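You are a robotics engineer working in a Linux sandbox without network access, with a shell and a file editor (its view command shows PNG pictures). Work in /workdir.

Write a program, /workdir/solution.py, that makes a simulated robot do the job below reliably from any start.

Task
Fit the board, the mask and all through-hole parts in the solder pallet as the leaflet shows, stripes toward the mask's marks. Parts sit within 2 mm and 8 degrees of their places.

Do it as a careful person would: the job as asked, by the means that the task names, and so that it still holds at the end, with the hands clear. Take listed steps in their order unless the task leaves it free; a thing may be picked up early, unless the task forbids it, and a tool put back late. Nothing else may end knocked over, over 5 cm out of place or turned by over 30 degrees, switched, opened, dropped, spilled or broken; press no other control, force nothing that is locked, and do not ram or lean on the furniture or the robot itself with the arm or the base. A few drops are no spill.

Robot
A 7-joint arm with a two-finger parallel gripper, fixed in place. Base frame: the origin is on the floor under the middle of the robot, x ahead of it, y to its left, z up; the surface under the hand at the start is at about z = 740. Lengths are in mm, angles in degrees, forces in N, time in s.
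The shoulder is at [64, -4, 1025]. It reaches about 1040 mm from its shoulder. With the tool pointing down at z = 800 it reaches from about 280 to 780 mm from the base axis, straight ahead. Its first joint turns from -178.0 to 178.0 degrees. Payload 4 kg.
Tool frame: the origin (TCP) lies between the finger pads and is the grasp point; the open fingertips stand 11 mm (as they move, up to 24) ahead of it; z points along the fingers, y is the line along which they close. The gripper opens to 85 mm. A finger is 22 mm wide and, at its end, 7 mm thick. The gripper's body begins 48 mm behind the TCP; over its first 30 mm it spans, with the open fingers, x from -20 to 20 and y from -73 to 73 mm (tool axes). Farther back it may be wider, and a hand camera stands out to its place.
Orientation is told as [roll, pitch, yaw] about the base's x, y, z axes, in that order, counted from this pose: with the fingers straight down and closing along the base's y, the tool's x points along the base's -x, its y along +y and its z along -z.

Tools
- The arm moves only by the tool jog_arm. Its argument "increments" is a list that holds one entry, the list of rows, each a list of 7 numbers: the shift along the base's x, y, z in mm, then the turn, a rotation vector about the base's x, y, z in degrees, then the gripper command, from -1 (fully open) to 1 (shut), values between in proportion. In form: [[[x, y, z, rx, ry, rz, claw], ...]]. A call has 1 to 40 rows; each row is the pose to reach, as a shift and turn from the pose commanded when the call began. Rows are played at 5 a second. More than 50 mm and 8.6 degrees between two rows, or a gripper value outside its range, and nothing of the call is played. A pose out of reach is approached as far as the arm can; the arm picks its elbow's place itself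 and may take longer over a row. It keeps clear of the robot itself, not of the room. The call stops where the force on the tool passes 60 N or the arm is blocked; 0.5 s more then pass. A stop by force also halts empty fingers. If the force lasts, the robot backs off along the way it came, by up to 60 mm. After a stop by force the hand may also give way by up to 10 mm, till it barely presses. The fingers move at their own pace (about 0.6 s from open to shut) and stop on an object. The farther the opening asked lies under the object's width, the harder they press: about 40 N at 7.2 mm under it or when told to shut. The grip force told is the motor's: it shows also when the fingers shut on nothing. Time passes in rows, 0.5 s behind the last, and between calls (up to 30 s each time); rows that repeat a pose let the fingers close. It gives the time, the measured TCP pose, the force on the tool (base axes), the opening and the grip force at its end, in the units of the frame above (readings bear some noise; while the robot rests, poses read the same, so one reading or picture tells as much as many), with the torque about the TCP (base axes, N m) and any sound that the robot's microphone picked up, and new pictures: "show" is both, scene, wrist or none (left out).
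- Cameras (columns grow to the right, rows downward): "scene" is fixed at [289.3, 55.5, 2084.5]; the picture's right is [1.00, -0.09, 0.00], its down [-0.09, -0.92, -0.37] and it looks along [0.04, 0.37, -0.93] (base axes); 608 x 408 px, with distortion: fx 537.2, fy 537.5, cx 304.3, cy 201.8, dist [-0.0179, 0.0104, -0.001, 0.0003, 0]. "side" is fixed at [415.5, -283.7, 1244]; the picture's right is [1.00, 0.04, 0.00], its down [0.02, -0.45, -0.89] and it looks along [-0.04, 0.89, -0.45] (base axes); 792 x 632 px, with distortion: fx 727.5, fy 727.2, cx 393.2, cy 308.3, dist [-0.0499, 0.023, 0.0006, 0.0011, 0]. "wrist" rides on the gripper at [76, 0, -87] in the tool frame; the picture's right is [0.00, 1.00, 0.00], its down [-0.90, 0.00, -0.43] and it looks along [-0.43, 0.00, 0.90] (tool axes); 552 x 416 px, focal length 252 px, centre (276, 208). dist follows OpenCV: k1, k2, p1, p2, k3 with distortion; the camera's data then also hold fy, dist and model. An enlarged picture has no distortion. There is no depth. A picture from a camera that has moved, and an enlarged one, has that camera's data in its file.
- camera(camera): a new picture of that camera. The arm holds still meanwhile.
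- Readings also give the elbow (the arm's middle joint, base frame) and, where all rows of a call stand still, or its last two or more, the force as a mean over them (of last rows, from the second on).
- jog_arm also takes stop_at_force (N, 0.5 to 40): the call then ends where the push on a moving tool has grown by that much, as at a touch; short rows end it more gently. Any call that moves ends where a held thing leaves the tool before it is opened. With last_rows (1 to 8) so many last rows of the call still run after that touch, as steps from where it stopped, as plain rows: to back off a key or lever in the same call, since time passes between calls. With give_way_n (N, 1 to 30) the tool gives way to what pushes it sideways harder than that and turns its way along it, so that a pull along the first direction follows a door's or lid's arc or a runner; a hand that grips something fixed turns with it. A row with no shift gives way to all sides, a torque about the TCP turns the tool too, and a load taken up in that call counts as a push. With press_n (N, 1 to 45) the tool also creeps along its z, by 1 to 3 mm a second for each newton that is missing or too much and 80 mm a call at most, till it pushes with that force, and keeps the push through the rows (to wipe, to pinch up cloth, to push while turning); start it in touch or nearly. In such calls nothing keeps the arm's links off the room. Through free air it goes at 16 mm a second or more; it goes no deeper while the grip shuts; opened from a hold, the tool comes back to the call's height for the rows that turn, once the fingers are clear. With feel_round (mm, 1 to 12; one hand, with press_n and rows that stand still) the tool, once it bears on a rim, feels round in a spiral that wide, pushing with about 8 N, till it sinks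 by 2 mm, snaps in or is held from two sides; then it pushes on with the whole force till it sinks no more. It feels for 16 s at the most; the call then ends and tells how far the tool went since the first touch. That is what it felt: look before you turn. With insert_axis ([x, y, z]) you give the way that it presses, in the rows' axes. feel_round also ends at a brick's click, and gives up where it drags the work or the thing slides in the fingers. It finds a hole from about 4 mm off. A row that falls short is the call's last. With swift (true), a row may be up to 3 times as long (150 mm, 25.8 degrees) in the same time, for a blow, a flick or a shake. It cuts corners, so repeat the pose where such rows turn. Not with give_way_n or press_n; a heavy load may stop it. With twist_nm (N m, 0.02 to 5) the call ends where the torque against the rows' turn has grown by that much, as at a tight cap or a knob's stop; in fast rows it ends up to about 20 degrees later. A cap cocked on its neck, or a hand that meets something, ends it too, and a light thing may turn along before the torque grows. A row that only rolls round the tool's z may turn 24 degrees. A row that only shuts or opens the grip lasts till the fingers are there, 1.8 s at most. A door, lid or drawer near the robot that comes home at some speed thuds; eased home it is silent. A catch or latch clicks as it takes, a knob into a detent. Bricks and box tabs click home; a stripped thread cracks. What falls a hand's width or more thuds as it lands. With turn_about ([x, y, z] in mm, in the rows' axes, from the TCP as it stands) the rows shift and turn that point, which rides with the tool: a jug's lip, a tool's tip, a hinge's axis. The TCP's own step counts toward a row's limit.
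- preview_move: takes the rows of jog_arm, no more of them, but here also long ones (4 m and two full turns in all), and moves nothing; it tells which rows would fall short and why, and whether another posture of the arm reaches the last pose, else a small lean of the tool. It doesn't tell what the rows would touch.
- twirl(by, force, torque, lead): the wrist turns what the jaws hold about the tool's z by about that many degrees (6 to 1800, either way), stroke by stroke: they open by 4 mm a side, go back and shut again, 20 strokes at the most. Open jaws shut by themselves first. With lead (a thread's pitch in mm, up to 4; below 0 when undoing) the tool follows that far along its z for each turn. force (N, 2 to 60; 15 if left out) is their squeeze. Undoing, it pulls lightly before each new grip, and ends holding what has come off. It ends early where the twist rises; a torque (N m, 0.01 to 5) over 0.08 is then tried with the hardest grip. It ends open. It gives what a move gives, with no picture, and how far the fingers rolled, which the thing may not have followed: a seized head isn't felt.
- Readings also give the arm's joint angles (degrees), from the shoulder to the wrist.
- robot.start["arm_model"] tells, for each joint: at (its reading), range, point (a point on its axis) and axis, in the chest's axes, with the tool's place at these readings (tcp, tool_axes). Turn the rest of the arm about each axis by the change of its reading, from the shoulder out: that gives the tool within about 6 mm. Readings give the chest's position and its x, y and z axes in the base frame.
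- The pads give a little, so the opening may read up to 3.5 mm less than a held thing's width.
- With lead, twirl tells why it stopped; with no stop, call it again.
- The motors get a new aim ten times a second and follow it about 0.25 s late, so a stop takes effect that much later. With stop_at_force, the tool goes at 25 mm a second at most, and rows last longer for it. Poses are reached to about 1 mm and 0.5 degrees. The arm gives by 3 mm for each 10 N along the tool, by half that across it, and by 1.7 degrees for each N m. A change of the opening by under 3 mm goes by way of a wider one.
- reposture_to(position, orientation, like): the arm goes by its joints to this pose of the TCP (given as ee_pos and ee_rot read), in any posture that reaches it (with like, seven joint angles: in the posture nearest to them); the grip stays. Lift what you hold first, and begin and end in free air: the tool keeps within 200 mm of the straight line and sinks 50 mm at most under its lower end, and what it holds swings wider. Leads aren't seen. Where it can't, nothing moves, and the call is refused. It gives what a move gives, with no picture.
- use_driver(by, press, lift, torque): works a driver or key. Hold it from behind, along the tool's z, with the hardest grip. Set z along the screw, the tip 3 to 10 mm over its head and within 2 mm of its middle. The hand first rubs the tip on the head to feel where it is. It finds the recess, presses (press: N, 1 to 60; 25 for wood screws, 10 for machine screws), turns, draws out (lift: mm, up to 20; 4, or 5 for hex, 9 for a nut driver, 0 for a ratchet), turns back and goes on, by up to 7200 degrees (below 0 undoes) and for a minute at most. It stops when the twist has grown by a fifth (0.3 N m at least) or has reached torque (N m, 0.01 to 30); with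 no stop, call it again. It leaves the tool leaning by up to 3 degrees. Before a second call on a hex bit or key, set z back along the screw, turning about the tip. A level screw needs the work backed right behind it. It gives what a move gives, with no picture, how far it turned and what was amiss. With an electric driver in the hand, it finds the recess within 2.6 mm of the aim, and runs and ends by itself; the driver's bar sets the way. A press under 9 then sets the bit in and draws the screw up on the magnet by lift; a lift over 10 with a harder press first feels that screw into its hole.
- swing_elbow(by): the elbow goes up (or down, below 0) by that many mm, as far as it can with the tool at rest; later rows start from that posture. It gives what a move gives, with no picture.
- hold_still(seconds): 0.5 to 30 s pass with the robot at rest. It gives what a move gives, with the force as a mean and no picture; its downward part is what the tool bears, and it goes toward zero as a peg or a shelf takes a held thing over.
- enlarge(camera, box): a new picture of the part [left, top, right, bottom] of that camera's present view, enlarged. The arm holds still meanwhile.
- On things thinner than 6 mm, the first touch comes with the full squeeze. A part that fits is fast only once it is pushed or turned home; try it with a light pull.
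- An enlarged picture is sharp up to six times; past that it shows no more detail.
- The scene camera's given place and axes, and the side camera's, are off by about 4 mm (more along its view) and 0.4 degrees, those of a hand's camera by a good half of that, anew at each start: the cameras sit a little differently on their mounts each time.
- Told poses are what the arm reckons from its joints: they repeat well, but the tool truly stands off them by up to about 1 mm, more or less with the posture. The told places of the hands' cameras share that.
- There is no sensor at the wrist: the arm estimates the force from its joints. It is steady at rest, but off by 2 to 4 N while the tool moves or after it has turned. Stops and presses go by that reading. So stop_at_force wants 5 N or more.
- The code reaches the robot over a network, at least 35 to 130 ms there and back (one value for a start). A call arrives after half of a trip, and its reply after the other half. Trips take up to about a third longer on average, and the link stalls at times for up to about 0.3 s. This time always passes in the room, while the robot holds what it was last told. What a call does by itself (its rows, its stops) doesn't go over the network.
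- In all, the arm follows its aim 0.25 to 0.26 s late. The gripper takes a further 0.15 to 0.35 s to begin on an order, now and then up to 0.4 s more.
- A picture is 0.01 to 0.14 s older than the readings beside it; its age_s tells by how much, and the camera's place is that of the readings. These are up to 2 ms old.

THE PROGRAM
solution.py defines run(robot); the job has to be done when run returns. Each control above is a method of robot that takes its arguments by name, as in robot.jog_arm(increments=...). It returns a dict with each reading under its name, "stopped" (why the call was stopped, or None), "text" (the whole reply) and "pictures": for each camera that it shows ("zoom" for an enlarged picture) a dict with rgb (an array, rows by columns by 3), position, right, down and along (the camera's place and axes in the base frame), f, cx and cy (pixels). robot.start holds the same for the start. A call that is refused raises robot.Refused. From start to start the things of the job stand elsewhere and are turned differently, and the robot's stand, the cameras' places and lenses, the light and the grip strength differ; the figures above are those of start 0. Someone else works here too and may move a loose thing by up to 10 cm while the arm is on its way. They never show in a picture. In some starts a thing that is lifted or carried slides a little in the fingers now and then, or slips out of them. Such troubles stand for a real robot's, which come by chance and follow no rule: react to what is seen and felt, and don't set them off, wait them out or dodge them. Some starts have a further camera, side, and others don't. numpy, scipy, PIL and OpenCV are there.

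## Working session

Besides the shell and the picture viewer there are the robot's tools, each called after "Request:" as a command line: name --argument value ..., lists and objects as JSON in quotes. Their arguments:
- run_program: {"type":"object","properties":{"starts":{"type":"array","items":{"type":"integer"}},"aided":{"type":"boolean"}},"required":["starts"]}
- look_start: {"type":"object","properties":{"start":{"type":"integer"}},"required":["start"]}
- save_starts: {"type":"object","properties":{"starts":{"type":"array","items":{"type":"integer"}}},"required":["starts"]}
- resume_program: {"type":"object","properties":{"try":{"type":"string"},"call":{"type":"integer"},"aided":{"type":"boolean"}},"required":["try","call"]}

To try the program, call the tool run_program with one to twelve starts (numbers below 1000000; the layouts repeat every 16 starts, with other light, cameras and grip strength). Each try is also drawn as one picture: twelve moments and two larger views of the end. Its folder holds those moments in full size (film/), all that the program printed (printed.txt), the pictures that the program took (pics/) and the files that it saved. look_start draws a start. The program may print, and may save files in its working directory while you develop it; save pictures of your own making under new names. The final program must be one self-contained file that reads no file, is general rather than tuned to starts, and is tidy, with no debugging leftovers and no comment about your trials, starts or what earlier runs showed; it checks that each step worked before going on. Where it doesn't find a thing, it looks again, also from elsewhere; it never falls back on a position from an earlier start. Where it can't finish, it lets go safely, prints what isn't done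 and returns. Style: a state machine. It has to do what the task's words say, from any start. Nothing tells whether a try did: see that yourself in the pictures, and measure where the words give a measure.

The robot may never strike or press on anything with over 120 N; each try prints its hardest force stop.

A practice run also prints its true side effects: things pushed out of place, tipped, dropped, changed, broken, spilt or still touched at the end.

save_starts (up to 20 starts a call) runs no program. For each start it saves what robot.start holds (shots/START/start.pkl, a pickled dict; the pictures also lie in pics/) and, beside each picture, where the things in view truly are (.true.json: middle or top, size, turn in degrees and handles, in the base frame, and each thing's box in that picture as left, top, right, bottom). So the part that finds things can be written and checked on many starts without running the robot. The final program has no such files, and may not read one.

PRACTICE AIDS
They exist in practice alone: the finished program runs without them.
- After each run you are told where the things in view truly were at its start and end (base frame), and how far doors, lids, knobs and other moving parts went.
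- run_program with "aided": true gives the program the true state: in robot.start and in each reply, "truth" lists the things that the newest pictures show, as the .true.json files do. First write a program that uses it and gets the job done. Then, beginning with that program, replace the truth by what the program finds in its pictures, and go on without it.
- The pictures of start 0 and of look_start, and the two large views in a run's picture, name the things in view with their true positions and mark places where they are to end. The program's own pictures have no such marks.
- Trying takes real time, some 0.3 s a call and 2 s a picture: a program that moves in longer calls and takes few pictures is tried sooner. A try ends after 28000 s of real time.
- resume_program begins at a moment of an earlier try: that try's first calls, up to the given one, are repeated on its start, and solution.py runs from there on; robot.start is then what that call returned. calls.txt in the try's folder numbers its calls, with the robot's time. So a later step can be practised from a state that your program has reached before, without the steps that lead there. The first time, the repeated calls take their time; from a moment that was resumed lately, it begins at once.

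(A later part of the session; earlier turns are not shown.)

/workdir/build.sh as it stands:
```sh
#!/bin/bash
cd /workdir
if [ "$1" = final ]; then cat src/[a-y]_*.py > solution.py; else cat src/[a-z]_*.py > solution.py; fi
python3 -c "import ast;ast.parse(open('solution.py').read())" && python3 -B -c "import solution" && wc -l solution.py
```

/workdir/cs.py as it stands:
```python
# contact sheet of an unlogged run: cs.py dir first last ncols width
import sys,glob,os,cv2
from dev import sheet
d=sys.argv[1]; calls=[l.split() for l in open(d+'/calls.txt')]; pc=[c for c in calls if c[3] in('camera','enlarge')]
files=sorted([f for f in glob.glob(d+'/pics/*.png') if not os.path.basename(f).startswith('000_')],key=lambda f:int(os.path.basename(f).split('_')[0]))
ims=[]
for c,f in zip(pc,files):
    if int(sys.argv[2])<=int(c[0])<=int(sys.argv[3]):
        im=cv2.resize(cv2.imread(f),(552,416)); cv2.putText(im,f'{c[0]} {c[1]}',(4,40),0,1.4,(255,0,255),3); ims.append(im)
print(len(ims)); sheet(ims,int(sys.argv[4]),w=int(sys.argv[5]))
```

```bash
cd /workdir && cat src/f_bench.py
```

```text
# ---------------------------------------------------------------- where the things are

# For fit: how free a pose is to change, how far off edges are sought in each round, and the share that must match.
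FLAT, LEVEL, LOOSE = (3, 3, 0.1, 0.03, 0.03, 3), (3, 3, 3, 0.01, 0.01, 3), (3, 3, 3, 2, 2, 3)
COARSE, FINE = (5, 3, 2, 1.3, 0.9, 0.7), (1.8, 1.2, 0.8, 0.6)
MATCH = 0.5


@dataclass(eq=False)
class Thing:
    """seat is its place in the pallet's frame and slot that in the tray's; it was seen first at
    first_at, and last at at, which is None while it is in the hand.
    """
    name: str
    shape: Shape
    seat: np.ndarray = None
    slot: np.ndarray = None
    first_at: np.ndarray = None
    at: np.ndarray = None
    fitted: bool = False
    in_tray: bool = False

    @property
    def middle(self):
        return apply(self.at, self.shape.middle)

    @property
    def is_part(self):
        return self.slot is not None


def farthest_shift(shape, a, b):
    corners = shape.middle + lattice(*[(-0.5, 0.5)] * 3) * shape.size
    return norm(apply(a, corners) - apply(b, corners)).max()


class Bench:
    """Finds the things and keeps track of them."""

    def __init__(self, arm):
        self.arm = arm
        floor = PALLET_TOP + BOARD_TOP
        self.pallet = Thing("pallet", PLATES["pallet"], np.eye(4), fitted=True)
        self.board = Thing("board", PLATES["board"], pose(PALLET_TOP * Z))
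        self.mask = Thing("mask", PLATES["mask"], pose(floor * Z))
        self.tray = Thing("tray", PLATES["tray"])
        self.parts = [Thing(kind, PARTS[kind], pose((*window, floor)), pose((*slot, TRAY_TOP)), in_tray=True)
                      for kind, slot, window in LEAFLET]
        self.plates = [self.pallet, self.board, self.mask, self.tray]
        self.things = self.plates + self.parts
        self.fence = np.zeros((0, 3))
        self.calibrated = False

    def besides(self, *left_out):
        return [(t.shape, t.at) for t in self.things if t.at is not None and t not in left_out]

    def riders(self, plate):
        """All that moves with a plate, itself included, each with its pose in the plate's frame."""
        if plate.fitted:
            return {thing: inverse(plate.seat) @ thing.seat for thing in self.things if thing.fitted}
        return {plate: np.eye(4), **{part: part.slot for part in self.parts if part.in_tray and plate is self.tray}}

    def surroundings(self, plate, at):
        """All the other things, as they stand if the plate has this pose."""
        riders = self.riders(plate)
        return self.besides(*riders) + [(t.shape, at @ place) for t, place in riders.items() if t is not plate]

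    def height_known(self, plate):
        return plate.fitted and self.calibrated

    def plan_of(self, plate):
        """How a plate looks from above as it is loaded now; the fitted mask's windows show the board."""
        return [(x + place[0, 3], y + place[1, 3], *form,
                 GREEN if colour == BENCH and thing is self.mask and thing.fitted else colour)
                for thing, place in self.riders(plate).items() for x, y, *form, colour in thing.shape.plan]

    def note(self, plate, at):
        """Takes a plate's new pose, and with it that of all that sits with it."""
        if plate.first_at is None:
            plate.first_at = at
        for thing, place in self.riders(plate).items():
            thing.at = at @ place

    def free_spot(self, thing):
        """A bare spot where the board lay, with its y axis pointing away from the robot."""
        spots = apply(levelled(self.board.first_at, BENCH_HEIGHT), lattice(spread(80, 20), spread(40, 20), [0]))
        room = np.min([shape.distance(apply(inverse(at), spots)) for shape, at in self.besides(thing)], 0)
        spot = spots[(np.minimum(room, 90) - norm(spots - SHOULDER) / 3).argmax()]
        return pose(spot, (bearing(spot - SHOULDER) - 90) * Z)

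    def berths(self, thing):
        """A thing's own place, then places to stand or lay it so as to grip it anew."""
        shape, sunk = thing.shape, MASK_TOP * thing.is_part
        yield Berth(self.pallet, thing.seat, sunk, 0)
        if not thing.is_part:
            return
        spot = self.free_spot(thing)
        if len(shape.pins) == 4:
            for yaw in range(0, 360, 45):
                yield Berth(None, spot @ pose(PIN * Z, yaw * Z), 0, 1)
        else:
            yield Berth(self.pallet, thing.seat @ pose(turn=180 * Z), sunk, 1)
            for yaw in (0, 180):
                yield Berth(self.tray, thing.slot @ pose(turn=yaw * Z), 0, 1.1)
        for yaw in range(30, 360 * shape.round, 30):
            yield Berth(self.pallet, thing.seat @ pose(PIN * Z, yaw * Z), sunk, 1.5)
        outward = heading(bearing(thing.middle - SHOULDER))
        upmost = pose(turn=-bearing((Z + 0.1 * outward) @ thing.at[:3, :3]) * shape.round * Z)
        for yaw, spin in product((-90, 90, -120, -60, 60, 120), range(0, 360, 90)):
            poses = [pose(turn=yaw * Z) @ pose(turn=tilt * X) @ pose(turn=spin * Z) @ upmost @ pose(-shape.middle)
                     for tilt in range(90, 106, 2)]
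            heights = [-apply(lying, shape.spots[:, :3])[:, 2].min() for lying in poses]
            yield Berth(None, spot @ raised(poses[np.argmin(heights)], min(heights)), 0, 3)

    def fence_off(self, view):
        """Notes the ground behind the pallet that isn't bare bench: the leaflet stands there."""
        xs, ys = spread(450, 10), np.arange(120, 420, 10)
        ground = apply(pose(self.pallet.at[:3, 3], (bearing(self.pallet.middle) - 90) * Z), lattice(xs, ys, [0]))
        seen = vivid(view.colours(ground))
        bare = norm(seen - vivid(toned(BENCH))) < 0.35
        taken = view.shows(ground) & (norm(seen - np.median(seen[bare] if bare.any() else seen, 0)) > 0.2)
        for shape, at in self.besides():
            taken &= shape.distance(apply(inverse(at), ground)) > 35
        taken = cv2.morphologyEx(taken.reshape(len(xs), len(ys)).astype(np.uint8), cv2.MORPH_OPEN, disc(1))
        self.fence = ground[taken.ravel() > 0]

    def spot(self, plate, view):
        around = np.r_[self.centre_of(view), BENCH_HEIGHT]
        at, score = match_plate(view, plate.shape, self.plan_of(plate), around, 650, range(0, 360, 8), 8)
        return at if score > 0.55 else None

    @staticmethod
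    def centre_of(view):
        along = view.camera[:3, 2]
        return (view.eye + along * (BENCH_HEIGHT - view.eye[2]) / along[2])[:2]

    def sightings(self, plate):
        """Rough poses of a plate: the last one known, then those seen with the arm in other places."""
        if plate.at is not None:
            yield plate.at
        for direction in (None, 15, 80, 50):
            if direction is not None:
                self.arm.park(direction)
            for look in (self.arm.overview, self.arm.look):
                at = self.spot(plate, look())
                if at is not None:
                    yield at

    def view_of(self, at, distance=235):
        swing = wrapped(yaw_of(at) + 90 - bearing(at[:3, 3] - SHOULDER), 180)
        self.arm.travel(self.arm.vantage(at[:3, 3], distance, swing))
        return self.arm.look()

    def recognise(self, plate, view, rough, flips=(0, 180)):
        """A plate's pose within a hand's width of a rough one, or None."""
        shape, plan = plate.shape, self.plan_of(plate)
        depth, freedom = (0, FLAT) if self.height_known(plate) else (15, LOOSE)
        options = []
        for flip in flips:
            at, score = match_plate(view, shape, plan, rough[:3, 3], 130, yaw_of(rough) + flip + spread(45, 5), 4)
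            at, score = match_plate(view, shape, plan, at[:3, 3], 10, yaw_of(at) + spread(4, 1), 2)
            others = self.surroundings(plate, at)
            shifts = lattice(spread(9, 1.5), spread(9, 1.5), spread(depth, 2.5)) @ (X, Y, unit(view.eye - at[:3, 3]))
            at = best_poses([view], shape, [at @ pose(turn=yaw * Z) for yaw in spread(3, 0.75)], shifts, others, 1)[0]
            at, share = fit([view], shape, at, freedom, COARSE[2:], others)
            striped = stripe_turned(view, shape, at, others)
            if striped is None or striped is at:
                options.append((share + score, share, at))
        _, share, at = max(options, key=lambda option: option[0], default=(0, 0, None))
        return at if share > MATCH else None

    def locate_plate(self, plate):
        for rough in self.sightings(plate):
            for _ in range(3):
                view = self.view_of(rough)
                at = self.recognise(plate, view, rough)
                loose = plate in (self.board, self.mask)
                if at is None or tilt_of(at) > (1 if loose else 3) or loose and abs(at[2, 3] - BENCH_HEIGHT) > 3:
                    if loose and self.identify(plate, rough[:3, 3]):
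                        return True
                    break
                if apart(at, rough)[0] < 30:
                    self.note(plate, self.steadied(plate, view, at))
                    return True
                rough = levelled(at, rough[2, 3])
        return False

    def views_of(self, point, distance, zoom=None):
        """Views of a point from four sides, as far as the arm can get there."""
        arm, views = self.arm, []
        arm.withdraw()
        for lean, sideways in ((20, -32), (-10, 0), (20, 32), (40, 0)):
            tools = [arm.vantage(point, distance, 0, lean + more, sideways) for more in (0, 15, 30, 45)]
            tools = [tool for tool in tools if intrusion(tool, self.fence) == 0 and 330 < stretch(tool) < 700]
            if tools:
                arm.travel(tools[0])
                views.append(arm.look(point, zoom) if zoom else arm.look())
        return views

    def close_views(self, thing, place):
        return self.views_of(place, *((190, 2.8) if thing.is_part else (270, 1.3)))

    def identify(self, thing, place):
        """Takes the pose of a thing that lies anyhow at this place; tells whether it is there."""
        shape, others = thing.shape, self.besides(thing)
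        views = self.close_views(thing, place)
        if len(views) < 2:
            return False
        at, share, merit = find_pose(views, shape, place, others, [] if thing.at is None else [thing.at])
        if share < MATCH or share + merit < 1.05:
            return False
        if thing.at is not None and not (shape.round or shape.stripe):
            at = min(at, at @ pose(turn=180 * Z), key=lambda alike: apart(alike, thing.at)[1])
        striped = stripe_turned(max(views, key=lambda view: unit(view.eye - place) @ at[:3, 2]), shape, at, others)
        thing.at = at if striped is None else striped
        return True

    def search(self, thing):
        """Looks for a thing where it was last seen, then farther and farther afield."""
        others, last = self.besides(thing), (self.pallet if thing.at is None else thing).middle
        rings = [last + 260 * heading(bearing(last - SHOULDER) + angle) for angle in (-90, 90, -30, 30, 180)]
        for centre in (last, self.tray.middle, self.pallet.middle, *rings):
            centre = np.r_[centre[:2], BENCH_HEIGHT]
            places = centre + lattice(spread(240, 4), spread(240, 4), [8, 16, 24, 32, 42])
            for post in self.fence[::5]:
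                places = places[norm((places - post)[:, :2]) > 25]
            votes = np.zeros(len(places))
            for view in self.views_of(centre, 320):
                votes += Clues(view, thing.shape, centre, others).near(places)
            for _ in range(3):
                place = places[votes.argmax()]
                if votes.max() > 0.2 and self.identify(thing, place):
                    return True
                votes[norm((places - place)[:, :2]) < 0.6 * norm(thing.shape.size)] = 0
        return False

    def steadied(self, plate, view, at):
        """The pose fitted again as a level one, unless the plate clearly lies aslant."""
        if tilt_of(at) > 1.5:
            return at
        freedom = FLAT if self.height_known(plate) else LEVEL
        return fit([view], plate.shape, levelled(at), freedom, FINE, self.surroundings(plate, at))[0]

    def calibrate(self):
        """Measures how the wrist camera sits, by looking at the pallet from all round."""
        arm, pallet, sights = self.arm, self.pallet, []
        for swing, lean, sideways in ((0, 0, 0), (100, 0, 0), (40, 20, -25), (-40, 20, 25), (-100, 0, 0)):
            arm.travel(arm.vantage(pallet.middle, 235, swing, lean, sideways))
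            view = arm.look()
            at = self.recognise(pallet, view, pallet.at, (0,))
            if at is None or apart(at, pallet.at)[0] > 20:
                return False
            sights.append((view, at))
        error, at, misfit = mount_error(sights, pallet.shape, levelled(pallet.at, BENCH_HEIGHT))
        if misfit > 1.2:
            return False
        arm.mount_error, self.calibrated = arm.mount_error @ error, True
        self.note(pallet, at)
        return True

    def slid(self, plate, view, at):
        """A plate's pose, or one farther along its x or y that explains the view better: the edges
        that run that way match at both.
        """
        def merit(start):
            others = self.surroundings(plate, start)
            found, share = fit([view], plate.shape, start, FLAT, FINE, others)
            return edges_explained([view], plate.shape, found, share, others)

        slides = np.kron(spread(110, 0.7)[:, None], at[:3, :2].T)
        other = best_poses([view], plate.shape, [at], slides, self.surroundings(plate, at), 1)[0]
        return other if apart(at, other)[0] > 2 and merit(other) > merit(at) else at

    def track_pallet(self, view):
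        """Takes the pallet's pose anew from a view and a closer one; tells whether it was seen."""
        guide = self.mask if self.mask.fitted else self.pallet
        at, share = fit([view], guide.shape, guide.at, FLAT, COARSE[1:], self.besides(guide))
        if share < MATCH:
            at = self.recognise(guide, view, guide.at, (0,))
            if at is None:
                return False
        at = self.slid(guide, view, at)
        views = view, self.arm.look(at[:3, 3], 2)
        at, share = fit(views, guide.shape, levelled(at, guide.at[2, 3]), FLAT, FINE, self.surroundings(guide, at))
        self.note(guide, levelled(at))
        return share > MATCH

    def track_tray(self, view):
        """Takes the tray's pose anew from a view; tells whether it was seen."""
        tray = self.tray
        at, share = fit([view], tray.shape, tray.at, FLAT, COARSE[1:], self.besides(tray))
        if share > MATCH:
            self.note(tray, at)
        return share > MATCH

    def confirm(self, thing):
        """Takes the pose of a resting thing anew from where the arm is; tells whether it is still there."""
        shape, others = thing.shape, self.besides(thing)
        view = self.arm.look(thing.middle if thing.is_part else None)
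        shifts = lattice(spread(6, 0.4), spread(6, 0.4), [0])
        starts = [thing.at] + best_poses([view], shape, [thing.at], shifts, others, 1)
        fits = [fit([view], shape, start, (3, 3, 0.1, 0.1, 0.1, 4), reaches, others)
                for start, reaches in zip(starts, (COARSE[1:], FINE))]
        at, share = max(fits, key=lambda result: result[1])
        if share < MATCH or not thing.is_part and self.slid(thing, view, at) is not at:
            return False
        striped = stripe_turned(view, shape, at, others) if tilt_of(at) < 30 else None
        thing.at = at if striped is None else striped
        return True

    def in_hand(self, thing, view, in_doubt):
        """The pose of the held thing. As a rule it can only have sunk between the pads; where that
        doesn't explain the picture, or in doubt, it may also have shifted and turned between them.
        """
        shape, tool, wide = thing.shape, self.arm.tool, view.of_load()
        expected = tool @ self.arm.held
        pivot = apply(expected, shape.handle[0])
        close = self.arm.look(pivot).of_load() if thing.is_part else wide
        plumb = pose(turn=(bearing(tool[:3, 1]) - 90) * Z)
        sinking, sliding = (0.02, 1, 3, shape.wobble, 0.1, 0.5), (1, 1, 3, shape.wobble, 3, 0.5)

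        def best(starts, freedom):
            fits = [fit([close], shape, start, freedom, FINE, axes=plumb) for start in starts]
            return max(((at, share, share + close.likeness(shape, at) - sum(apart(at, expected)) / 150)
                        for at, share in fits), key=lambda result: result[2])

        at, share, merit = best([raised(expected, -sunk) for sunk in range(-4, 12, 2)],
                                sinking if thing.is_part else sliding)
        sunk = pivot[2] - apply(at, shape.handle[0])[2]
        if sunk < 1.2 and not in_doubt:
            at = raised(at, sunk)
        if share < 0.6 or in_doubt:
            angles = spread(40, 4) if thing.is_part else spread(15, 1)
            poses = [turned(expected, angle * tool[:3, 1], pivot) for angle in angles]
            shifts = lattice(spread(9, 0.9), [0], spread(11, 0.9)) @ plumb[:3, :3].T
            other = best([at] + best_poses([wide], shape, poses, shifts, (), 8), sliding)
            if other[1] > MATCH and other[2] > merit + (0.03 if in_doubt else 0.15):
                at = other[0]
        striped = stripe_turned(close, shape, at) if tilt_of(at) < 45 else None
        return at if striped is None else striped

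    def seat_of(self, thing):
        return self.pallet.at @ thing.seat

    def is_seated(self, thing, at):
        seat = self.seat_of(thing)
        if not thing.is_part:
            return farthest_shift(thing.shape, at, seat) < 2.2
        distance, angle = apart(at @ pose(thing.shape.middle), seat @ pose(thing.shape.middle))
        return distance < 1.8 and angle < 5.5

    def sits(self, part, views):
        """Whether a part sits right; where these views leave a doubt, it takes closer ones."""
        return self.shown_seated(part, views) or self.shown_seated(part, self.close_views(part, part.middle))

    def shown_seated(self, part, views):
        """Whether the views show a part down in its window with its stripe the right way."""
        seat, others = self.seat_of(part), self.besides(part)
        starts = seat, raised(seat, PIN), seat @ pose(2 * part.shape.middle, 180 * X)
        fits = [fit(views, part.shape, start, (0.1, 0.1, 3, 0.5, 0.5, 3), FINE, others) for start in starts]
        merits = [edges_explained(views, part.shape, at, share + 0.06 * self.is_seated(part, at), others)
                  for at, share in fits]
        at, share = fits[np.argmax(merits)]
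        striped = [m for m in (stripe_turned(view, part.shape, at, others) for view in views) if m is not None]
        return share > MATCH and any(self.is_seated(part, m) for m in striped)
```

```bash
cd /workdir && cat src/c_vision.py
```

```text
# ---------------------------------------------------------------- pictures


def toned(rgb):
    """Colours on a scale where brightness and colour cast come down to an offset."""
    return np.log(np.asarray(rgb, np.float32) + 30)


def vivid(tones):
    """Tones in which the hue counts for more than the brightness."""
    return tones - 0.65 * tones.mean(-1, keepdims=True)


def camera_pose(picture):
    m = np.eye(4)
    axes = np.array([picture[k] for k in ("right", "down", "along")], float).T
    m[:3, :3] = Rotation.from_matrix(axes).as_matrix()
    m[:3, 3] = picture["position"]
    return m


def lookup(image, pixels):
    flat = pixels.reshape(-1, 2).astype(np.float32)
    grid = np.pad(flat, ((0, -len(flat) % 512), (0, 0))).reshape(-1, 512, 2)
    values = cv2.remap(image, grid, None, cv2.INTER_LINEAR, borderMode=cv2.BORDER_REPLICATE)
    return values.reshape(grid.size // 2, -1)[:len(flat)].reshape(pixels.shape[:-1] + (-1,))


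class View:
    """A picture with its camera's pose and the things, as (shape, pose), that may hide others."""

    def __init__(self, picture, camera, screens=()):
        self.camera, self.screens = camera, list(screens)
        self.eye = camera[:3, 3]
        self.focal = np.array([picture["f"], picture.get("fy", picture["f"])], float)
        self.centre = np.array([picture["cx"], picture["cy"]]) - 0.5
        smooth = cv2.GaussianBlur(np.asarray(picture["rgb"], np.float32), (0, 0), 0.8)
        self.tone = toned(smooth)
        self.limits = np.array(self.tone.shape[1::-1])
        self.slopes = [cv2.Scharr(smooth, -1, *order, scale=1 / 32) for order in ((1, 0), (0, 1))]
        self.faint = max(0.6, 2.5 * float(np.median(norm(self.slopes[0][::3, ::3]))))

    def of_load(self):
        """The same view with only the hand as a screen."""
        view = copy(self)
        view.screens = self.screens[:1]
        return view

    def project(self, points):
        seen = (points - self.eye) @ self.camera[:3, :3]
        return self.centre + self.focal * seen[..., :2] / np.maximum(seen[..., 2:], 1)

    def scale(self, point):
        """Pixels per mm at this point."""
        return self.focal[0] / max((point - self.eye) @ self.camera[:3, 2], 20)

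    def shows(self, points, others=()):
        pixels = self.project(points)
        shown = ((pixels > 2) & (pixels < self.limits - 3)).all(-1)
        for shape, at in [*self.screens, *others]:
            back = inverse(at)
            shown[shown] = ~shape.hides(apply(back, points[shown]), apply(back, self.eye), 0.4)
        return shown

    def colours(self, points):
        return lookup(self.tone, self.project(points))

    def outline(self, shape, at):
        """The edge points that a shape turns to the camera, in its own frame; their picture normals and weights."""
        edges = shape.edges
        points, tangents, outward, (half, radius, crease) = edges[:, :3], edges[:, 3:6], edges[:, 6:9], edges[:, 9:].T
        eye = apply(inverse(at), self.eye)
        ray = unit(eye - points)
        side = np.cross(tangents, ray)
        angle = np.arccos(np.clip(dot(ray, outward) / np.maximum(norm(side), 1e-6), -1, 1))
        rim = abs(angle - np.pi / 2) < half
        weights = np.where(rim, 1, np.where(angle + half < np.radians(80), crease, 0)) * (norm(side) > 0.25)
        side = unit(side) * np.sign(dot(side, outward))[:, None]
        points = points + radius[:, None] * np.where(rim[:, None], side, outward)
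        keep = np.flatnonzero(weights > 0)
        keep = keep[~shape.hides(points[keep], eye, -0.7)]
        points, tangents = points[keep], tangents[keep]
        run = unit(self.project(apply(at, points + 0.1 * tangents)) - self.project(apply(at, points)))
        return points, run[:, ::-1] * (-1, 1), weights[keep]

    def contour(self, shape, at, others=()):
        """The part of the outline that nothing hides."""
        points, normals, weights = self.outline(shape, at)
        shown = self.shows(apply(at, points), others)
        return points[shown], normals[shown], weights[shown]

    def contrast(self, pixels, normals):
        """How fast the colour changes across and along edges that have these normals."""
        gx, gy = (lookup(slope, pixels) for slope in self.slopes)
        nx, ny = normals[..., :1].astype(np.float32), normals[..., 1:].astype(np.float32)
        return norm(gx * nx + gy * ny), norm(gy * nx - gx * ny)

    def nearest_edges(self, pixels, normals, reach):
        """The offset to the likeliest edge along each normal, and how well that edge shows."""
        steps = spread(max(reach, 2.5), 0.5)
        across, along = self.contrast(pixels[:, None] + steps[:, None] * normals[:, None], normals[:, None])
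        before, here, after = across[:, :-2], across[:, 1:-1], across[:, 2:]
        peak = (here >= before) & (here > after) & (here > 2 * along[:, 1:-1]) & (here > self.faint)
        merit = peak * np.sqrt(here) * np.exp(-1.5 * (steps[1:-1] / steps[-1]) ** 2)
        rows, best = np.arange(len(pixels)), merit.argmax(1) + 1
        a, b, c = (across[rows, np.clip(best + k, 0, len(steps) - 1)] for k in (-2, 0, 2))
        fine = np.clip(0.5 * (a - c) / np.minimum(a - 2 * b + c, -1e-6), -0.5, 0.5)
        return steps[best] + fine, (merit.max(1) > 0) * b / (b + 1.5 * self.faint)

    def surface(self, shape, at, others=()):
        """The colours seen at the shape's visible spots, and those expected there."""
        points, normals = shape.spots[:, :3], shape.spots[:, 3:6]
        eye = apply(inverse(at), self.eye)
        keep = np.flatnonzero(dot(unit(eye - points), normals) > 0.3)
        keep = keep[~shape.hides(points[keep], eye, -0.7)]
        keep = keep[self.shows(apply(at, points[keep]), others)]
        if not len(keep):
            return np.zeros((2, 0, 3))
        return self.colours(apply(at, points[keep])), toned(shape.spots[keep, 6:])

    def likeness(self, shape, at, others=()):
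        """How well the colours seen on the shape agree with its own, up to 1."""
        seen, expected = self.surface(shape, at, others)
        return (1 / (1 + (norm(vivid(seen - expected)) / 0.45) ** 4)).sum() / (len(seen) + 1)


def match_plate(view, shape, plan, around, half, yaws, pixel):
    """Searches a square of the bench for a flat thing with this plan; gives its pose and the match, up to 1."""
    template = vivid(toned(top_view(shape, plan, pixel)))
    rows, columns = template.shape[:2]
    xs = spread(half + columns // 2 * pixel, pixel)
    ys = spread(half + rows // 2 * pixel, pixel)
    radius = np.hypot(xs[-1], ys[-1])
    span = spread(radius, pixel / 2)
    ground = lattice(span, span, [shape.size[2]]) + around
    plan = vivid(view.colours(ground)).reshape(len(span), len(span), 3)
    coarse = ground.reshape(len(span), len(span), 3)[::4, ::4]
    shown = view.shows(coarse.reshape(-1, 3)).reshape(coarse.shape[:2])
    if not shown.any():
        return pose(around), 0
    shown = np.kron(shown, np.ones((4, 4), bool))[:len(span), :len(span)]
    plan[~shown] = plan[shown].mean(0)
    plan = cv2.GaussianBlur(plan, (0, 0), 0.8)
    cells = lattice(ys, xs, [0])[:, [1, 0, 2]]
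    best = pose(around), -1
    for yaw in yaws:
        where = (apply(pose(turn=yaw * Z), cells)[:, 1::-1] - span[0]) / (pixel / 2)
        image = lookup(plan, where).reshape(len(ys), len(xs), 3)
        _, score, _, (u, v) = cv2.minMaxLoc(cv2.matchTemplate(image, template, cv2.TM_CCOEFF_NORMED))
        if score > best[1]:
            best = pose(around, yaw * Z) @ pose((xs[u + columns // 2], ys[v + rows // 2], 0)), score
    return best


def fit(views, shape, guess, freedom, reaches, others=(), axes=None, prior=None):
    """Draws a shape's edges onto those in the views; gives its pose and the share that matches.

    freedom holds the likely errors of the prior (the guess, if none is given): three shifts of
    the shape's middle and three turns, along the given axes or those of the base.
    """
    axes = np.eye(3) if axes is None else axes[:3, :3]
    prior = guess if prior is None else prior
    stiffness = np.kron(np.eye(2), axes.T) / np.array(freedom, float)[:, None]
    stiffness = stiffness.T @ stiffness
    at, share = guess, 0
    for reach in reaches:
        middle = apply(at, shape.middle)
        jacobians, offsets, weights, expected, slacks = [], [], [], [], []
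        for view in views:
            points, normals, weight = view.contour(shape, at, others)
            if len(points) < 8:
                continue
            points, scale = apply(at, points), view.scale(middle)
            pixels = view.project(points)
            offset, strength = view.nearest_edges(pixels, normals, reach * scale)
            pull = np.stack([dot(view.project(points + 0.01 * e) - pixels, normals) for e in (X, Y, Z)], 1) / 0.01
            jacobians.append(np.hstack([pull, np.radians(np.cross(points - middle, pull))]) / scale)
            offsets.append(offset / scale)
            weights.append(weight * strength)
            expected.append(weight)
            slacks.append(np.full(len(points), 0.28 + 0.7 / scale))
        if not jacobians:
            return at, 0
        jacobian, offset, weight, expected, slack = map(np.concatenate, (jacobians, offsets, weights, expected, slacks))
        strain = np.r_[middle - apply(prior, shape.middle), turn_of(at @ inverse(prior))]
        step = np.zeros(6)
        for tolerance in np.array([1, 0.7, 0.5, 0.35, 0.3, 0.3]) * reach:
            misfit = (offset - jacobian @ step) / np.maximum(tolerance, 0.6 * slack)
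            trust = weight / (1 + misfit ** 2) ** 2 / (1.25 * slack) ** 2
            step = np.linalg.solve((jacobian.T * trust) @ jacobian + stiffness,
                                   (jacobian.T * trust) @ offset - stiffness @ strain)
        at = pose(step[:3]) @ turned(at, step[3:], middle)
        share = expected[(weight > 0) & (abs(offset - jacobian @ step) < slack)].sum() / expected.sum()
    return at, share


def best_poses(views, shape, poses, shifts, others, count):
    """Tries each pose at each shift and gives those whose edges show best."""
    ranked = []
    for at in poses:
        score, expected = np.zeros(len(shifts)), 10
        for view in views:
            points, normals, weights = view.contour(shape, at, others)
            some = slice(None, None, len(points) // 120 + 1)
            if len(points):
                pixels = view.project(apply(at, points[some]) + shifts[:, None])
                across, along = view.contrast(pixels, normals[some])
                score += np.maximum(across - 1.5 * along, 0) / (across + 3 * view.faint) @ weights[some]
                expected += weights[some].sum()
        ranked.append((score.max() / expected, pose(shifts[score.argmax()]) @ at))
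    return [at for _, at in sorted(ranked, key=lambda entry: -entry[0])[:count]]


def can_turned(view, shape, at, others=()):
    """A capacitor's pose, turned about its axis to the stripe on its rim and the cross on its lid."""
    top, angles = shape.size[2] * Z, np.arange(360)
    rim = apply(at, top + (shape.lid + 1) * heading(angles))
    shown = view.shows(rim, others)
    if shown.mean() < 0.7 or unit(view.eye - apply(at, top)) @ at[:3, 2] < 0.2:
        return None
    light = view.colours(rim)[:, 1]
    light = np.where(shown, light - np.median(light[shown]), 0)
    lit = (abs(wrapped(angles[:, None] - angles)) <= 32) @ np.minimum(light, 0.6 * light.max()) / 65
    if lit.max() < 0.12:
        return None
    turns = angles[lit.argmax()] - 180 + spread(15, 0.5)
    arms = heading(turns[:, None, None] + 90 * np.arange(4)[:, None]) * np.linspace(2, 0.65 * shape.lid, 8)[:, None]
    cross = view.colours(apply(at, top + arms)).mean((1, 2, 3))
    dark = np.maximum((cross.min() + cross.max()) / 2 - cross, 1e-6)
    return at @ pose(turn=np.average(turns, weights=dark) * Z)


def stripe_turned(view, shape, at, others=()):
    """A part's pose, turned to where its stripe shows; None if the stripe doesn't show."""
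    if shape.round:
        return can_turned(view, shape, at, others)
    if shape.stripe is None:
        return at
    points, colour = shape.stripe
    flipped = at @ pose(turn=180 * Z)
    shown = view.shows(apply(at, points), others) & view.shows(apply(flipped, points), others)
    if not shown.any() or unit(view.eye - apply(at, points[0])) @ at[:3, 2] < 0.2:
        return None
    seen = (view.colours(apply(at, points[shown])) - view.colours(apply(flipped, points[shown]))).mean(0)
    expected = toned(colour) - toned(shape.colour)
    match = seen @ expected / (expected @ expected)
    return at if match > 0.1 else flipped if match < -0.1 else None


def mount_error(sights, shape, guess):
    """The wrist camera's error on its mount, from fits, as (view, pose), of one level thing.

    Also gives the thing's pose and by how much the worst view disagrees.
    """
    marks = []
    for view, at in sights:
        points, normals, _ = view.contour(shape, at)
        marks.append((view, points[::4], normals[::4], view.project(apply(at, points[::4]))))

    def unpacked(x):
        return pose(x[:3], x[3:6]), guess @ pose(x[6:9], x[9] * Z), x[10:].reshape(-1, 3)

    def errors(x):
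        error, at, play = unpacked(x)
        out = [x[:6] / (3, 3, 6, 0.4, 0.4, 0.4), x[8:9], play.ravel() / 0.3]
        for (view, points, normals, pixels), shift in zip(marks, play):
            seen = view.camera @ inverse(view.camera @ error) @ pose(shift) @ at
            out.append(dot(view.project(apply(seen, points)) - pixels, normals))
        return np.concatenate(out)

    error, at, play = unpacked(least_squares(errors, np.zeros(10 + 3 * len(marks)), method="lm").x)
    return error, at, norm(play).max()


# ---------------------------------------------------------------- looking for a thing that has fallen


def local_mean(image, weight, width):
    """The weighted mean of an image around each pixel, over about that many pixels."""
    weight = weight[..., None].astype(np.float32)
    sums = cv2.resize(np.dstack([image * weight, weight]), None, fx=0.25, fy=0.25, interpolation=cv2.INTER_AREA)
    sums = cv2.GaussianBlur(sums, (0, 0), width / 4) + 0.01 * sums.mean((0, 1))
    return cv2.resize(sums[..., :3] / np.maximum(sums[..., 3:], 1e-9), image.shape[1::-1])


def disc(radius):
    return cv2.getStructuringElement(cv2.MORPH_ELLIPSE, (2 * max(round(radius), 1) + 1,) * 2)


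def novelty(view, shape, around, others):
    """For every other pixel: how much it differs from the bare bench or plate that should be there
    (from -0.5 to 0.5), and whether the shape could show there at all.
    """
    scale, seen = view.scale(around) / 2, vivid(view.tone[::2, ::2])
    size = norm(shape.size) * scale
    pixels = 2 * np.dstack(np.meshgrid(*map(np.arange, seen.shape[1::-1])))
    rays = np.dstack([(pixels - view.centre) / view.focal, np.ones(seen.shape[:2])]) @ view.camera[:3, :3].T

    def plane(height):
        return view.eye + rays * (height + 0.6 - view.eye[2]) / np.minimum(rays[..., 2:], -0.05)

    surfaces = [(BENCH, view.shows(plane(BENCH_HEIGHT), others))]
    for plate, at in others:
        if plate in PLATES.values():
            points = plane(at[2, 3] + plate.size[2])
            x, y, _ = np.moveaxis(apply(inverse(at), points), -1, 0)
            bare = (colour_from_above(x, y, plate.plan) == plate.colour).all(-1)
            surfaces.append((plate.colour, bare & view.shows(points, others)))
    strange = np.zeros(seen.shape[:2], np.float32)
    for colour, where in surfaces:
        where = cv2.erode(where.astype(np.uint8), disc(1.5 * scale)) > 0
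        like = where & (norm(seen - vivid(toned(colour))) < 0.5)
        if like.sum() > 30:
            usual = np.median(seen[like], 0)
            for limit in (0.18, 0.13, 0.1):
                usual = local_mean(seen, where & (norm(seen - usual) < limit), 0.6 * size)
            strange[where] = 0.5 - 1 / (1 + (norm(seen - usual)[where] / 0.16) ** 4)
    usable = view.shows(plane(BENCH_HEIGHT), [other for other in others if other[0] in PARTS.values()])
    blobs = cv2.morphologyEx((strange > 0).astype(np.uint8), cv2.MORPH_OPEN, disc(3 * scale))
    _, labels, stats, _ = cv2.connectedComponentsWithStats(blobs)
    return strange * ((labels == 0) | (norm(stats[:, 2:4]) < 2.5 * size)[labels]), usable


class Clues:
    """Coarse maps of what speaks for a shape in a view (above 0) or against it (below 0):
    one for each direction that an edge may have, and one for each of the shape's colours.
    """
    DIRECTIONS, REACH = 12, 20

    def __init__(self, view, shape, around, others):
        self.view, self.shape, size = view, shape, norm(shape.size)
        self.cell = size / 32 * view.scale(around)
        self.spots = np.random.default_rng(0).permutation(shape.spots)[:300]
        colours, self.kinds = np.unique(self.spots[:, 6:], axis=0, return_inverse=True)
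        strange, usable = map(self.coarse, novelty(view, shape, around, others))
        maps = []
        for x, y, _ in heading(np.arange(self.DIRECTIONS) * 180 / self.DIRECTIONS):
            across, along = (norm(view.slopes[0] * a + view.slopes[1] * b) for a, b in ((x, y), (-y, x)))
            edge = np.maximum(across - along, 0) / (across + 3 * view.faint)
            maps.append(self.coarse(cv2.dilate(edge, disc(0.8 * self.cell))) - 0.35)
        for colour in vivid(toned(colours)):
            own = 1 / (1 + (norm(vivid(view.tone) - colour) / 0.4) ** 4) - 0.5
            maps.append(0.6 * strange + 0.4 * self.coarse(own))
        maps = usable * np.array(maps)
        self.haze = cv2.GaussianBlur(maps[self.DIRECTIONS + norm(colours - shape.colour).argmin()], (0, 0), 4)
        padded = np.pad(maps, [(0, 0)] + [(self.REACH, self.REACH)] * 2)
        self.windows = np.lib.stride_tricks.sliding_window_view(padded, (2 * self.REACH + 1,) * 2, (1, 2))

    def coarse(self, image):
        cells = (self.view.limits / self.cell).round().astype(int).tolist()
        return cv2.resize(image.astype(np.float32), cells, interpolation=cv2.INTER_AREA)

    def cells(self, points):
        limits = np.array(self.haze.shape[::-1])
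        return np.clip((self.view.project(points) + 0.5) / self.view.limits * limits - 0.5, 0, limits - 1)

    def near(self, points):
        """How much speaks for the shape around these points, whichever way it lies."""
        return lookup(self.haze, self.cells(points))[..., 0] * self.view.shows(points)

    def tally(self, points, kinds, weights):
        u, v = self.cells(points).round().astype(int).T
        return np.tensordot(weights.astype(np.float32), self.windows[kinds, v, u], 1)

    def by_colours(self, at):
        """What the colours say for the pose, and for it shifted across the picture by up to REACH cells."""
        eye = apply(inverse(at), self.view.eye)
        area = dot(self.spots[:, 3:6], unit(eye - self.spots[:, :3])) * 8 / len(self.spots)
        seen = (area > 0) & ~self.shape.hides(self.spots[:, :3], eye, -1.5)
        return self.tally(apply(at, self.spots[seen, :3]), self.DIRECTIONS + self.kinds[seen], area[seen])

    def by_edges(self, at):
        """The same for the edges."""
        points, normals, weights = self.view.outline(self.shape, at)
        kinds = (bearing(normals.T) / 180 * self.DIRECTIONS).round().astype(int) % self.DIRECTIONS
        return self.tally(apply(at, points), kinds, weights * self.shape.step / (2.8 * norm(self.shape.size)))


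def attitudes(shape):
    """The ways a thing may be turned, and how many degrees these lie apart; a plate stays face up."""
    step, steepest = (6, 12) if shape in PLATES.values() else (18, 180)
    turns = []
    for tilt in range(0, steepest + 1, step):
        count = 4 if shape.round else 4 * round(90 * np.sin(np.radians(tilt)) / step)
        for yaw, spin in product(range(0, 360, step * 2 // 3), np.linspace(0, 360, max(count, 1), False)):
            turns.append(pose(turn=yaw * Z) @ pose(turn=tilt * X) @ pose(turn=spin * Z))
    return turns, step


def voted_poses(clues, shape, place, turns, count, gap):
    """The turns, at least gap degrees apart, that agree best with the clues, each at its best place near this one."""
    size = norm(shape.size)
    shifts = lattice(*[spread(0.6 * size, size / 30)] * 3)
    heights, lowest = place[2] + shifts[:, 2], BENCH_HEIGHT + min(shape.size) / 2
    shifts = shifts[(norm(shifts) < 0.6 * size) & (heights > lowest) & (heights < CLEAR + 8)]
    offsets = [(clue.cells(place + shifts) - clue.cells(place)).round().astype(int).T for clue in clues]
    offsets = np.clip(np.array(offsets) + Clues.REACH, 0, 2 * Clues.REACH)
    found, distinct = [], []
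    for turn in turns:
        at = pose(place) @ turn @ pose(-shape.middle)
        votes = sum((clue.by_colours(at) + clue.by_edges(at))[v, u] for clue, (u, v) in zip(clues, offsets))
        found.append((votes.max(), pose(shifts[votes.argmax()]) @ at))
    for _, at in sorted(found, key=lambda entry: -entry[0]):
        if len(distinct) < count and all(apart(at, other)[1] > gap for other in distinct):
            distinct.append(at)
    return distinct


def likely_poses(clues, shape, place):
    """A few poses near a place that agree with the clues: first the place is refined, then the turn."""
    turns, step = attitudes(shape)
    for first in range(3):
        place = apply(voted_poses(clues, shape, place, turns[first::11], 1, 0)[0], shape.middle)
    nudges = lattice(*[spread(step / 3, step / 3)] * 3)
    finer = [pose(turn=nudge) @ pose(turn=turn_of(at))
             for at in voted_poses(clues, shape, place, turns, 24, 0.8 * step) for nudge in nudges]
    return voted_poses(clues, shape, place, finer, 14, 0.6 * step)


def edges_explained(views, shape, at, share, others):
    """A merit that grows with the length of the edges that match and falls with that of the rest."""
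    shown = np.mean([view.contour(shape, at, others)[2].sum() for view in views])
    return (share - 0.4) * shown * shape.step / (2.8 * norm(shape.size))


def find_pose(views, shape, place, others, guesses):
    """The pose of a thing that lies anyhow near a place, the share of its edges that match, and a merit."""
    clues = [Clues(view, shape, place, others) for view in views]
    solid = [other for other in others if other[0] is not PLATES["mask"]]
    reaches = np.geomspace(norm(shape.size) / 25 + 1.3, 0.7, 8)

    def tried(start):
        at, share = fit(views, shape, start, (4, 4, 4, 10, 10, 10), reaches, others)
        if clearance(apply(at, [shape.middle]), others) < -3.5:  # one of the others, which looks alike
            return at, 0, -1
        sunk = -min(clearance(apply(at, shape.skin(8)), ()), clearance(apply(at, shape.spots[:, :3]), solid))
        support = np.mean([clue.by_colours(at)[Clues.REACH, Clues.REACH] for clue in clues])
        return at, share, edges_explained(views, shape, at, share, others) + support - 0.1 * max(sunk - 1.5, 0)

    def best(starts):
        return max(map(tried, starts), key=lambda result: result[2])

    at = best([*guesses, *likely_poses(clues, shape, place)])[0]
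    overs = [pose(turn=angle * X) for angle in ((0,) if shape in PLATES.values() else (0, 180))]
    spins = [pose(turn=spin * Z) for spin in range(0, 360, 45 if shape.round else 180)]
    return best(at @ pose(shape.middle) @ over @ spin @ pose(-shape.middle) for over in overs for spin in spins)
```

```bash
cd /workdir && ./build.sh && cat lg.sh rp2.py ed.py && python3 cs.py runs/027_start21611 100 125 4 400
```

```text
2099 solution.py
#!/bin/bash
# lg.sh run.start from to [grep -v pattern]
r=${1%%.*}; s=${1##*.}; [ "$r" = "$1" ] && s='*'
awk -v a=$2 -v b=$3 '$1>=a && $1<=b' /workdir/runs/$(printf %03d $r)_start$s/log.txt | grep -Ev "${4:-match_plate|stripe_turned|  fit |CHOOSE}" | tr -s ' ' | cut -c1-230
import sys,glob
from dev import Run
src=''.join(open(f).read() for f in sorted(glob.glob('/workdir/src/[a-z]_*.py')))
src=src.replace("""/ expected.sum()
    return at, share""","""/ expected.sum()
    ok=(weight > 0) & (abs(offset - jacobian @ step) < slack); lean=expected[:,None]*(jacobian[:,:3]@at[:3,:2])**2
    _G['ax']=f'AX {lean[ok].sum(0)/lean.sum(0)} {lean.sum(0)} {sys._getframe(2).f_code.co_name}'
    return at, share""").replace("if name == 'fit': extra = 'd ' + _S(inverse(a[2]) @ r[0]);","if name == 'fit': extra = _G.get('ax','');")
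exec(src)
class Fake:
    class Refused(Exception): pass
    def __init__(s,r,last): s.r=r; s.n=0; s.start=r.reply(0); s.last=last
    def __getattr__(s,k):
        def f(**kw):
            s.n+=1
            if s.n>s.last: raise SystemExit
            assert s.r.rec[s.n][0]==k,(s.n,k)
            x=s.r.reply(s.n)
            if isinstance(x,str): raise s.Refused(x)
            return x
        return f
run(Fake(Run(sys.argv[1]),int(sys.argv[2])),f'v/rp_{sys.argv[1]}.txt')
import glob
def F(f): return glob.glob(f'/workdir/src/{f}_*.py')[0]
def sub(f,a,b):
    f=F(f); s=open(f).read(); assert s.count(a)==1,(f,a,s.count(a)); open(f,'w').write(s.replace(a,b))
def cut(f,a,b,new):
    f=F(f); s=open(f).read(); assert s.count(a)==1,(f,a,s.count(a)); i=s.index(a); j=s.index(b,i+1) if b else len(s); open(f,'w').write(s[:i]+new+s[j:])
11
```

Request:
run_program --starts '[21611]' --aided true

```text
start 21611: the program ran to its end; ended at 659 s after 389 calls; force stops 0; side effects: none; picture: runs/028_start21611/film.png
truly, at the start (base frame, mm): black solder pallet middle [312.0, 605.0, 751.0], turned -56.0 degrees; green power board middle [1.0, 748.0, 754.0], turned -43.0 degrees; beige placing mask middle [151.0, 868.0, 754.0], turned -43.0 degrees; blue transformer middle [511.0, 470.0, 762.0], turned -51.0 degrees; large black capacitor middle [470.0, 436.0, 765.0], turned -51.0 degrees; large black capacitor middle [504.0, 394.0, 765.0], turned -51.0 degrees; large black capacitor middle [538.0, 353.0, 765.0], turned -51.0 degrees; purple capacitor middle [587.0, 377.0, 761.0], turned -51.0 degrees; purple capacitor middle [614.0, 345.0, 761.0], turned -51.0 degrees; upright ring choke middle [555.0, 418.0, 764.0], turned -51.0 degrees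; yellow film capacitor middle [571.0, 312.0, 758.0], turned -51.0 degrees; yellow film capacitor middle [539.0, 286.0, 758.0], turned -51.0 degrees; black power relay middle [437.0, 410.0, 758.0], turned -51.0 degrees; black power relay middle [471.0, 368.0, 758.0], turned -51.0 degrees; black power relay middle [506.0, 326.0, 758.0], turned -51.0 degrees; grey screw terminal middle [406.0, 384.0, 757.0], turned -51.0 degrees
truly, at the end (base frame, mm): black solder pallet middle [312.0, 605.0, 751.0], turned -56.0 degrees; green power board middle [312.0, 605.0, 764.0], turned -56.0 degrees; beige placing mask middle [312.0, 605.0, 766.0], turned -56.0 degrees; blue transformer middle [307.0, 697.0, 765.0], turned -55.0 degrees; large black capacitor middle [339.0, 650.0, 768.0], turned -55.0 degrees; large black capacitor middle [365.0, 612.0, 768.0], turned -55.0 degrees; large black capacitor middle [391.0, 575.0, 768.0], turned -56.0 degrees; purple capacitor middle [349.0, 565.0, 764.0], turned -55.0 degrees; purple capacitor middle [368.0, 537.0, 764.0], turned -56.0 degrees; upright ring choke middle [273.0, 676.0, 767.0], turned -56.0 degrees; yellow film capacitor middle [244.0, 660.0, 761.0], turned -56.0 degrees; yellow film capacitor middle [268.0, 625.0, 761.0], turned -55.0 degrees; black power relay middle [291.0, 591.0, 761.0], turned -56.0 degrees; black power relay middle [338.0, 521.0, 761.0], turned -56.0 degrees; black power relay middle [315.0, 556.0, 761.0], turned -56.0 degrees; grey screw terminal middle [239.0, 606.0, 760.0], turned -56.0 degrees
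All is fitted.
0 loc MOVE ok
1 loc DROP loc MOVE ok
8 MOVE coax ok
calls 389 t 658.6 real 753 cpu 79
```

```bash
cd /workdir && cp final_v6.py solution.py && sed -n 131,243p runs/027_start21611/calls.txt | awk '{printf "%s:%s:%s  ", $1,$2,substr($4,1,3)}'; echo; ls runs/027_start21611/pics | head -20; cat runs/027_start21611/pics/030_*.json; python3 cs.py runs/027_start21611 29 125 6 300
```

```text
131:329.8:jog  132:329.9:cam  133:335.4:jog  134:336.2:jog  135:336.3:cam  136:337.0:enl  137:337.6:cam  138:343.0:jog  139:344.6:jog  140:344.8:enl  141:345.3:cam  142:350.8:jog  143:352.8:jog  144:352.9:enl  145:353.4:cam  146:357.7:jog  147:357.8:enl  148:358.3:cam  149:360.4:jog  150:364.4:jog  151:364.5:cam  152:367.6:jog  153:370.1:jog  154:372.9:jog  155:374.1:jog  156:375.9:jog  157:377.9:jog  158:383.8:jog  159:384.6:jog  160:384.8:cam  161:385.6:enl  162:386.0:cam  163:391.5:jog  164:392.9:jog  165:393.0:enl  166:393.5:cam  167:398.5:jog  168:398.7:enl  169:399.3:cam  170:402.7:jog  171:402.8:enl  172:403.3:cam  173:408.7:jog  174:411.6:jog  175:411.7:cam  176:416.3:jog  177:416.5:enl  178:419.3:jog  179:419.4:enl  180:422.3:jog  181:422.4:enl  182:425.1:jog  183:425.2:enl  184:459.0:jog  185:459.1:cam  186:461.9:jog  187:462.1:cam  188:464.0:jog  189:465.7:jog  190:469.9:jog  191:470.0:cam  192:475.5:jog  193:476.4:jog  194:476.5:cam  195:477.1:enl  196:477.6:cam  197:483.0:jog  198:484.4:jog  199:484.7:enl  200:485.2:cam  201:490.7:jog  202:492.7:jog  203:492.8:enl  204:493.3:cam  205:497.5:jog  206:497.6:enl  207:498.1:cam  208:500.1:jog  209:504.1:jog  210:504.2:cam  211:507.2:jog  212:509.6:jog  213:512.5:jog  214:513.8:jog  215:515.6:jog  216:517.6:jog  217:522.6:jog  218:522.8:cam  219:523.6:enl  220:524.1:cam  221:529.5:jog  222:530.9:jog  223:531.0:enl  224:531.5:cam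  225:536.5:jog  226:536.6:enl  227:537.1:cam  228:540.5:jog  229:540.6:enl  230:541.0:cam  231:546.5:jog  232:549.3:jog  233:549.5:cam  234:554.0:jog  235:554.2:enl  236:557.0:jog  237:557.1:enl  238:560.0:jog  239:560.1:enl  240:562.8:jog  241:563.0:enl  242:598.0:jog  243:599.6:jog  
000_scene.json
000_scene.png
000_side.json
000_side.png
000_wrist.json
000_wrist.png
001_zoom.json
001_zoom.png
002_zoom.json
002_zoom.png
003_wrist.json
003_wrist.png
007_wrist.json
007_wrist.png
010_wrist.json
010_wrist.png
014_wrist.json
014_wrist.png
017_wrist.json
017_wrist.png
34cat: 'runs/027_start21611/pics/030_*.json': No such file or directory
```

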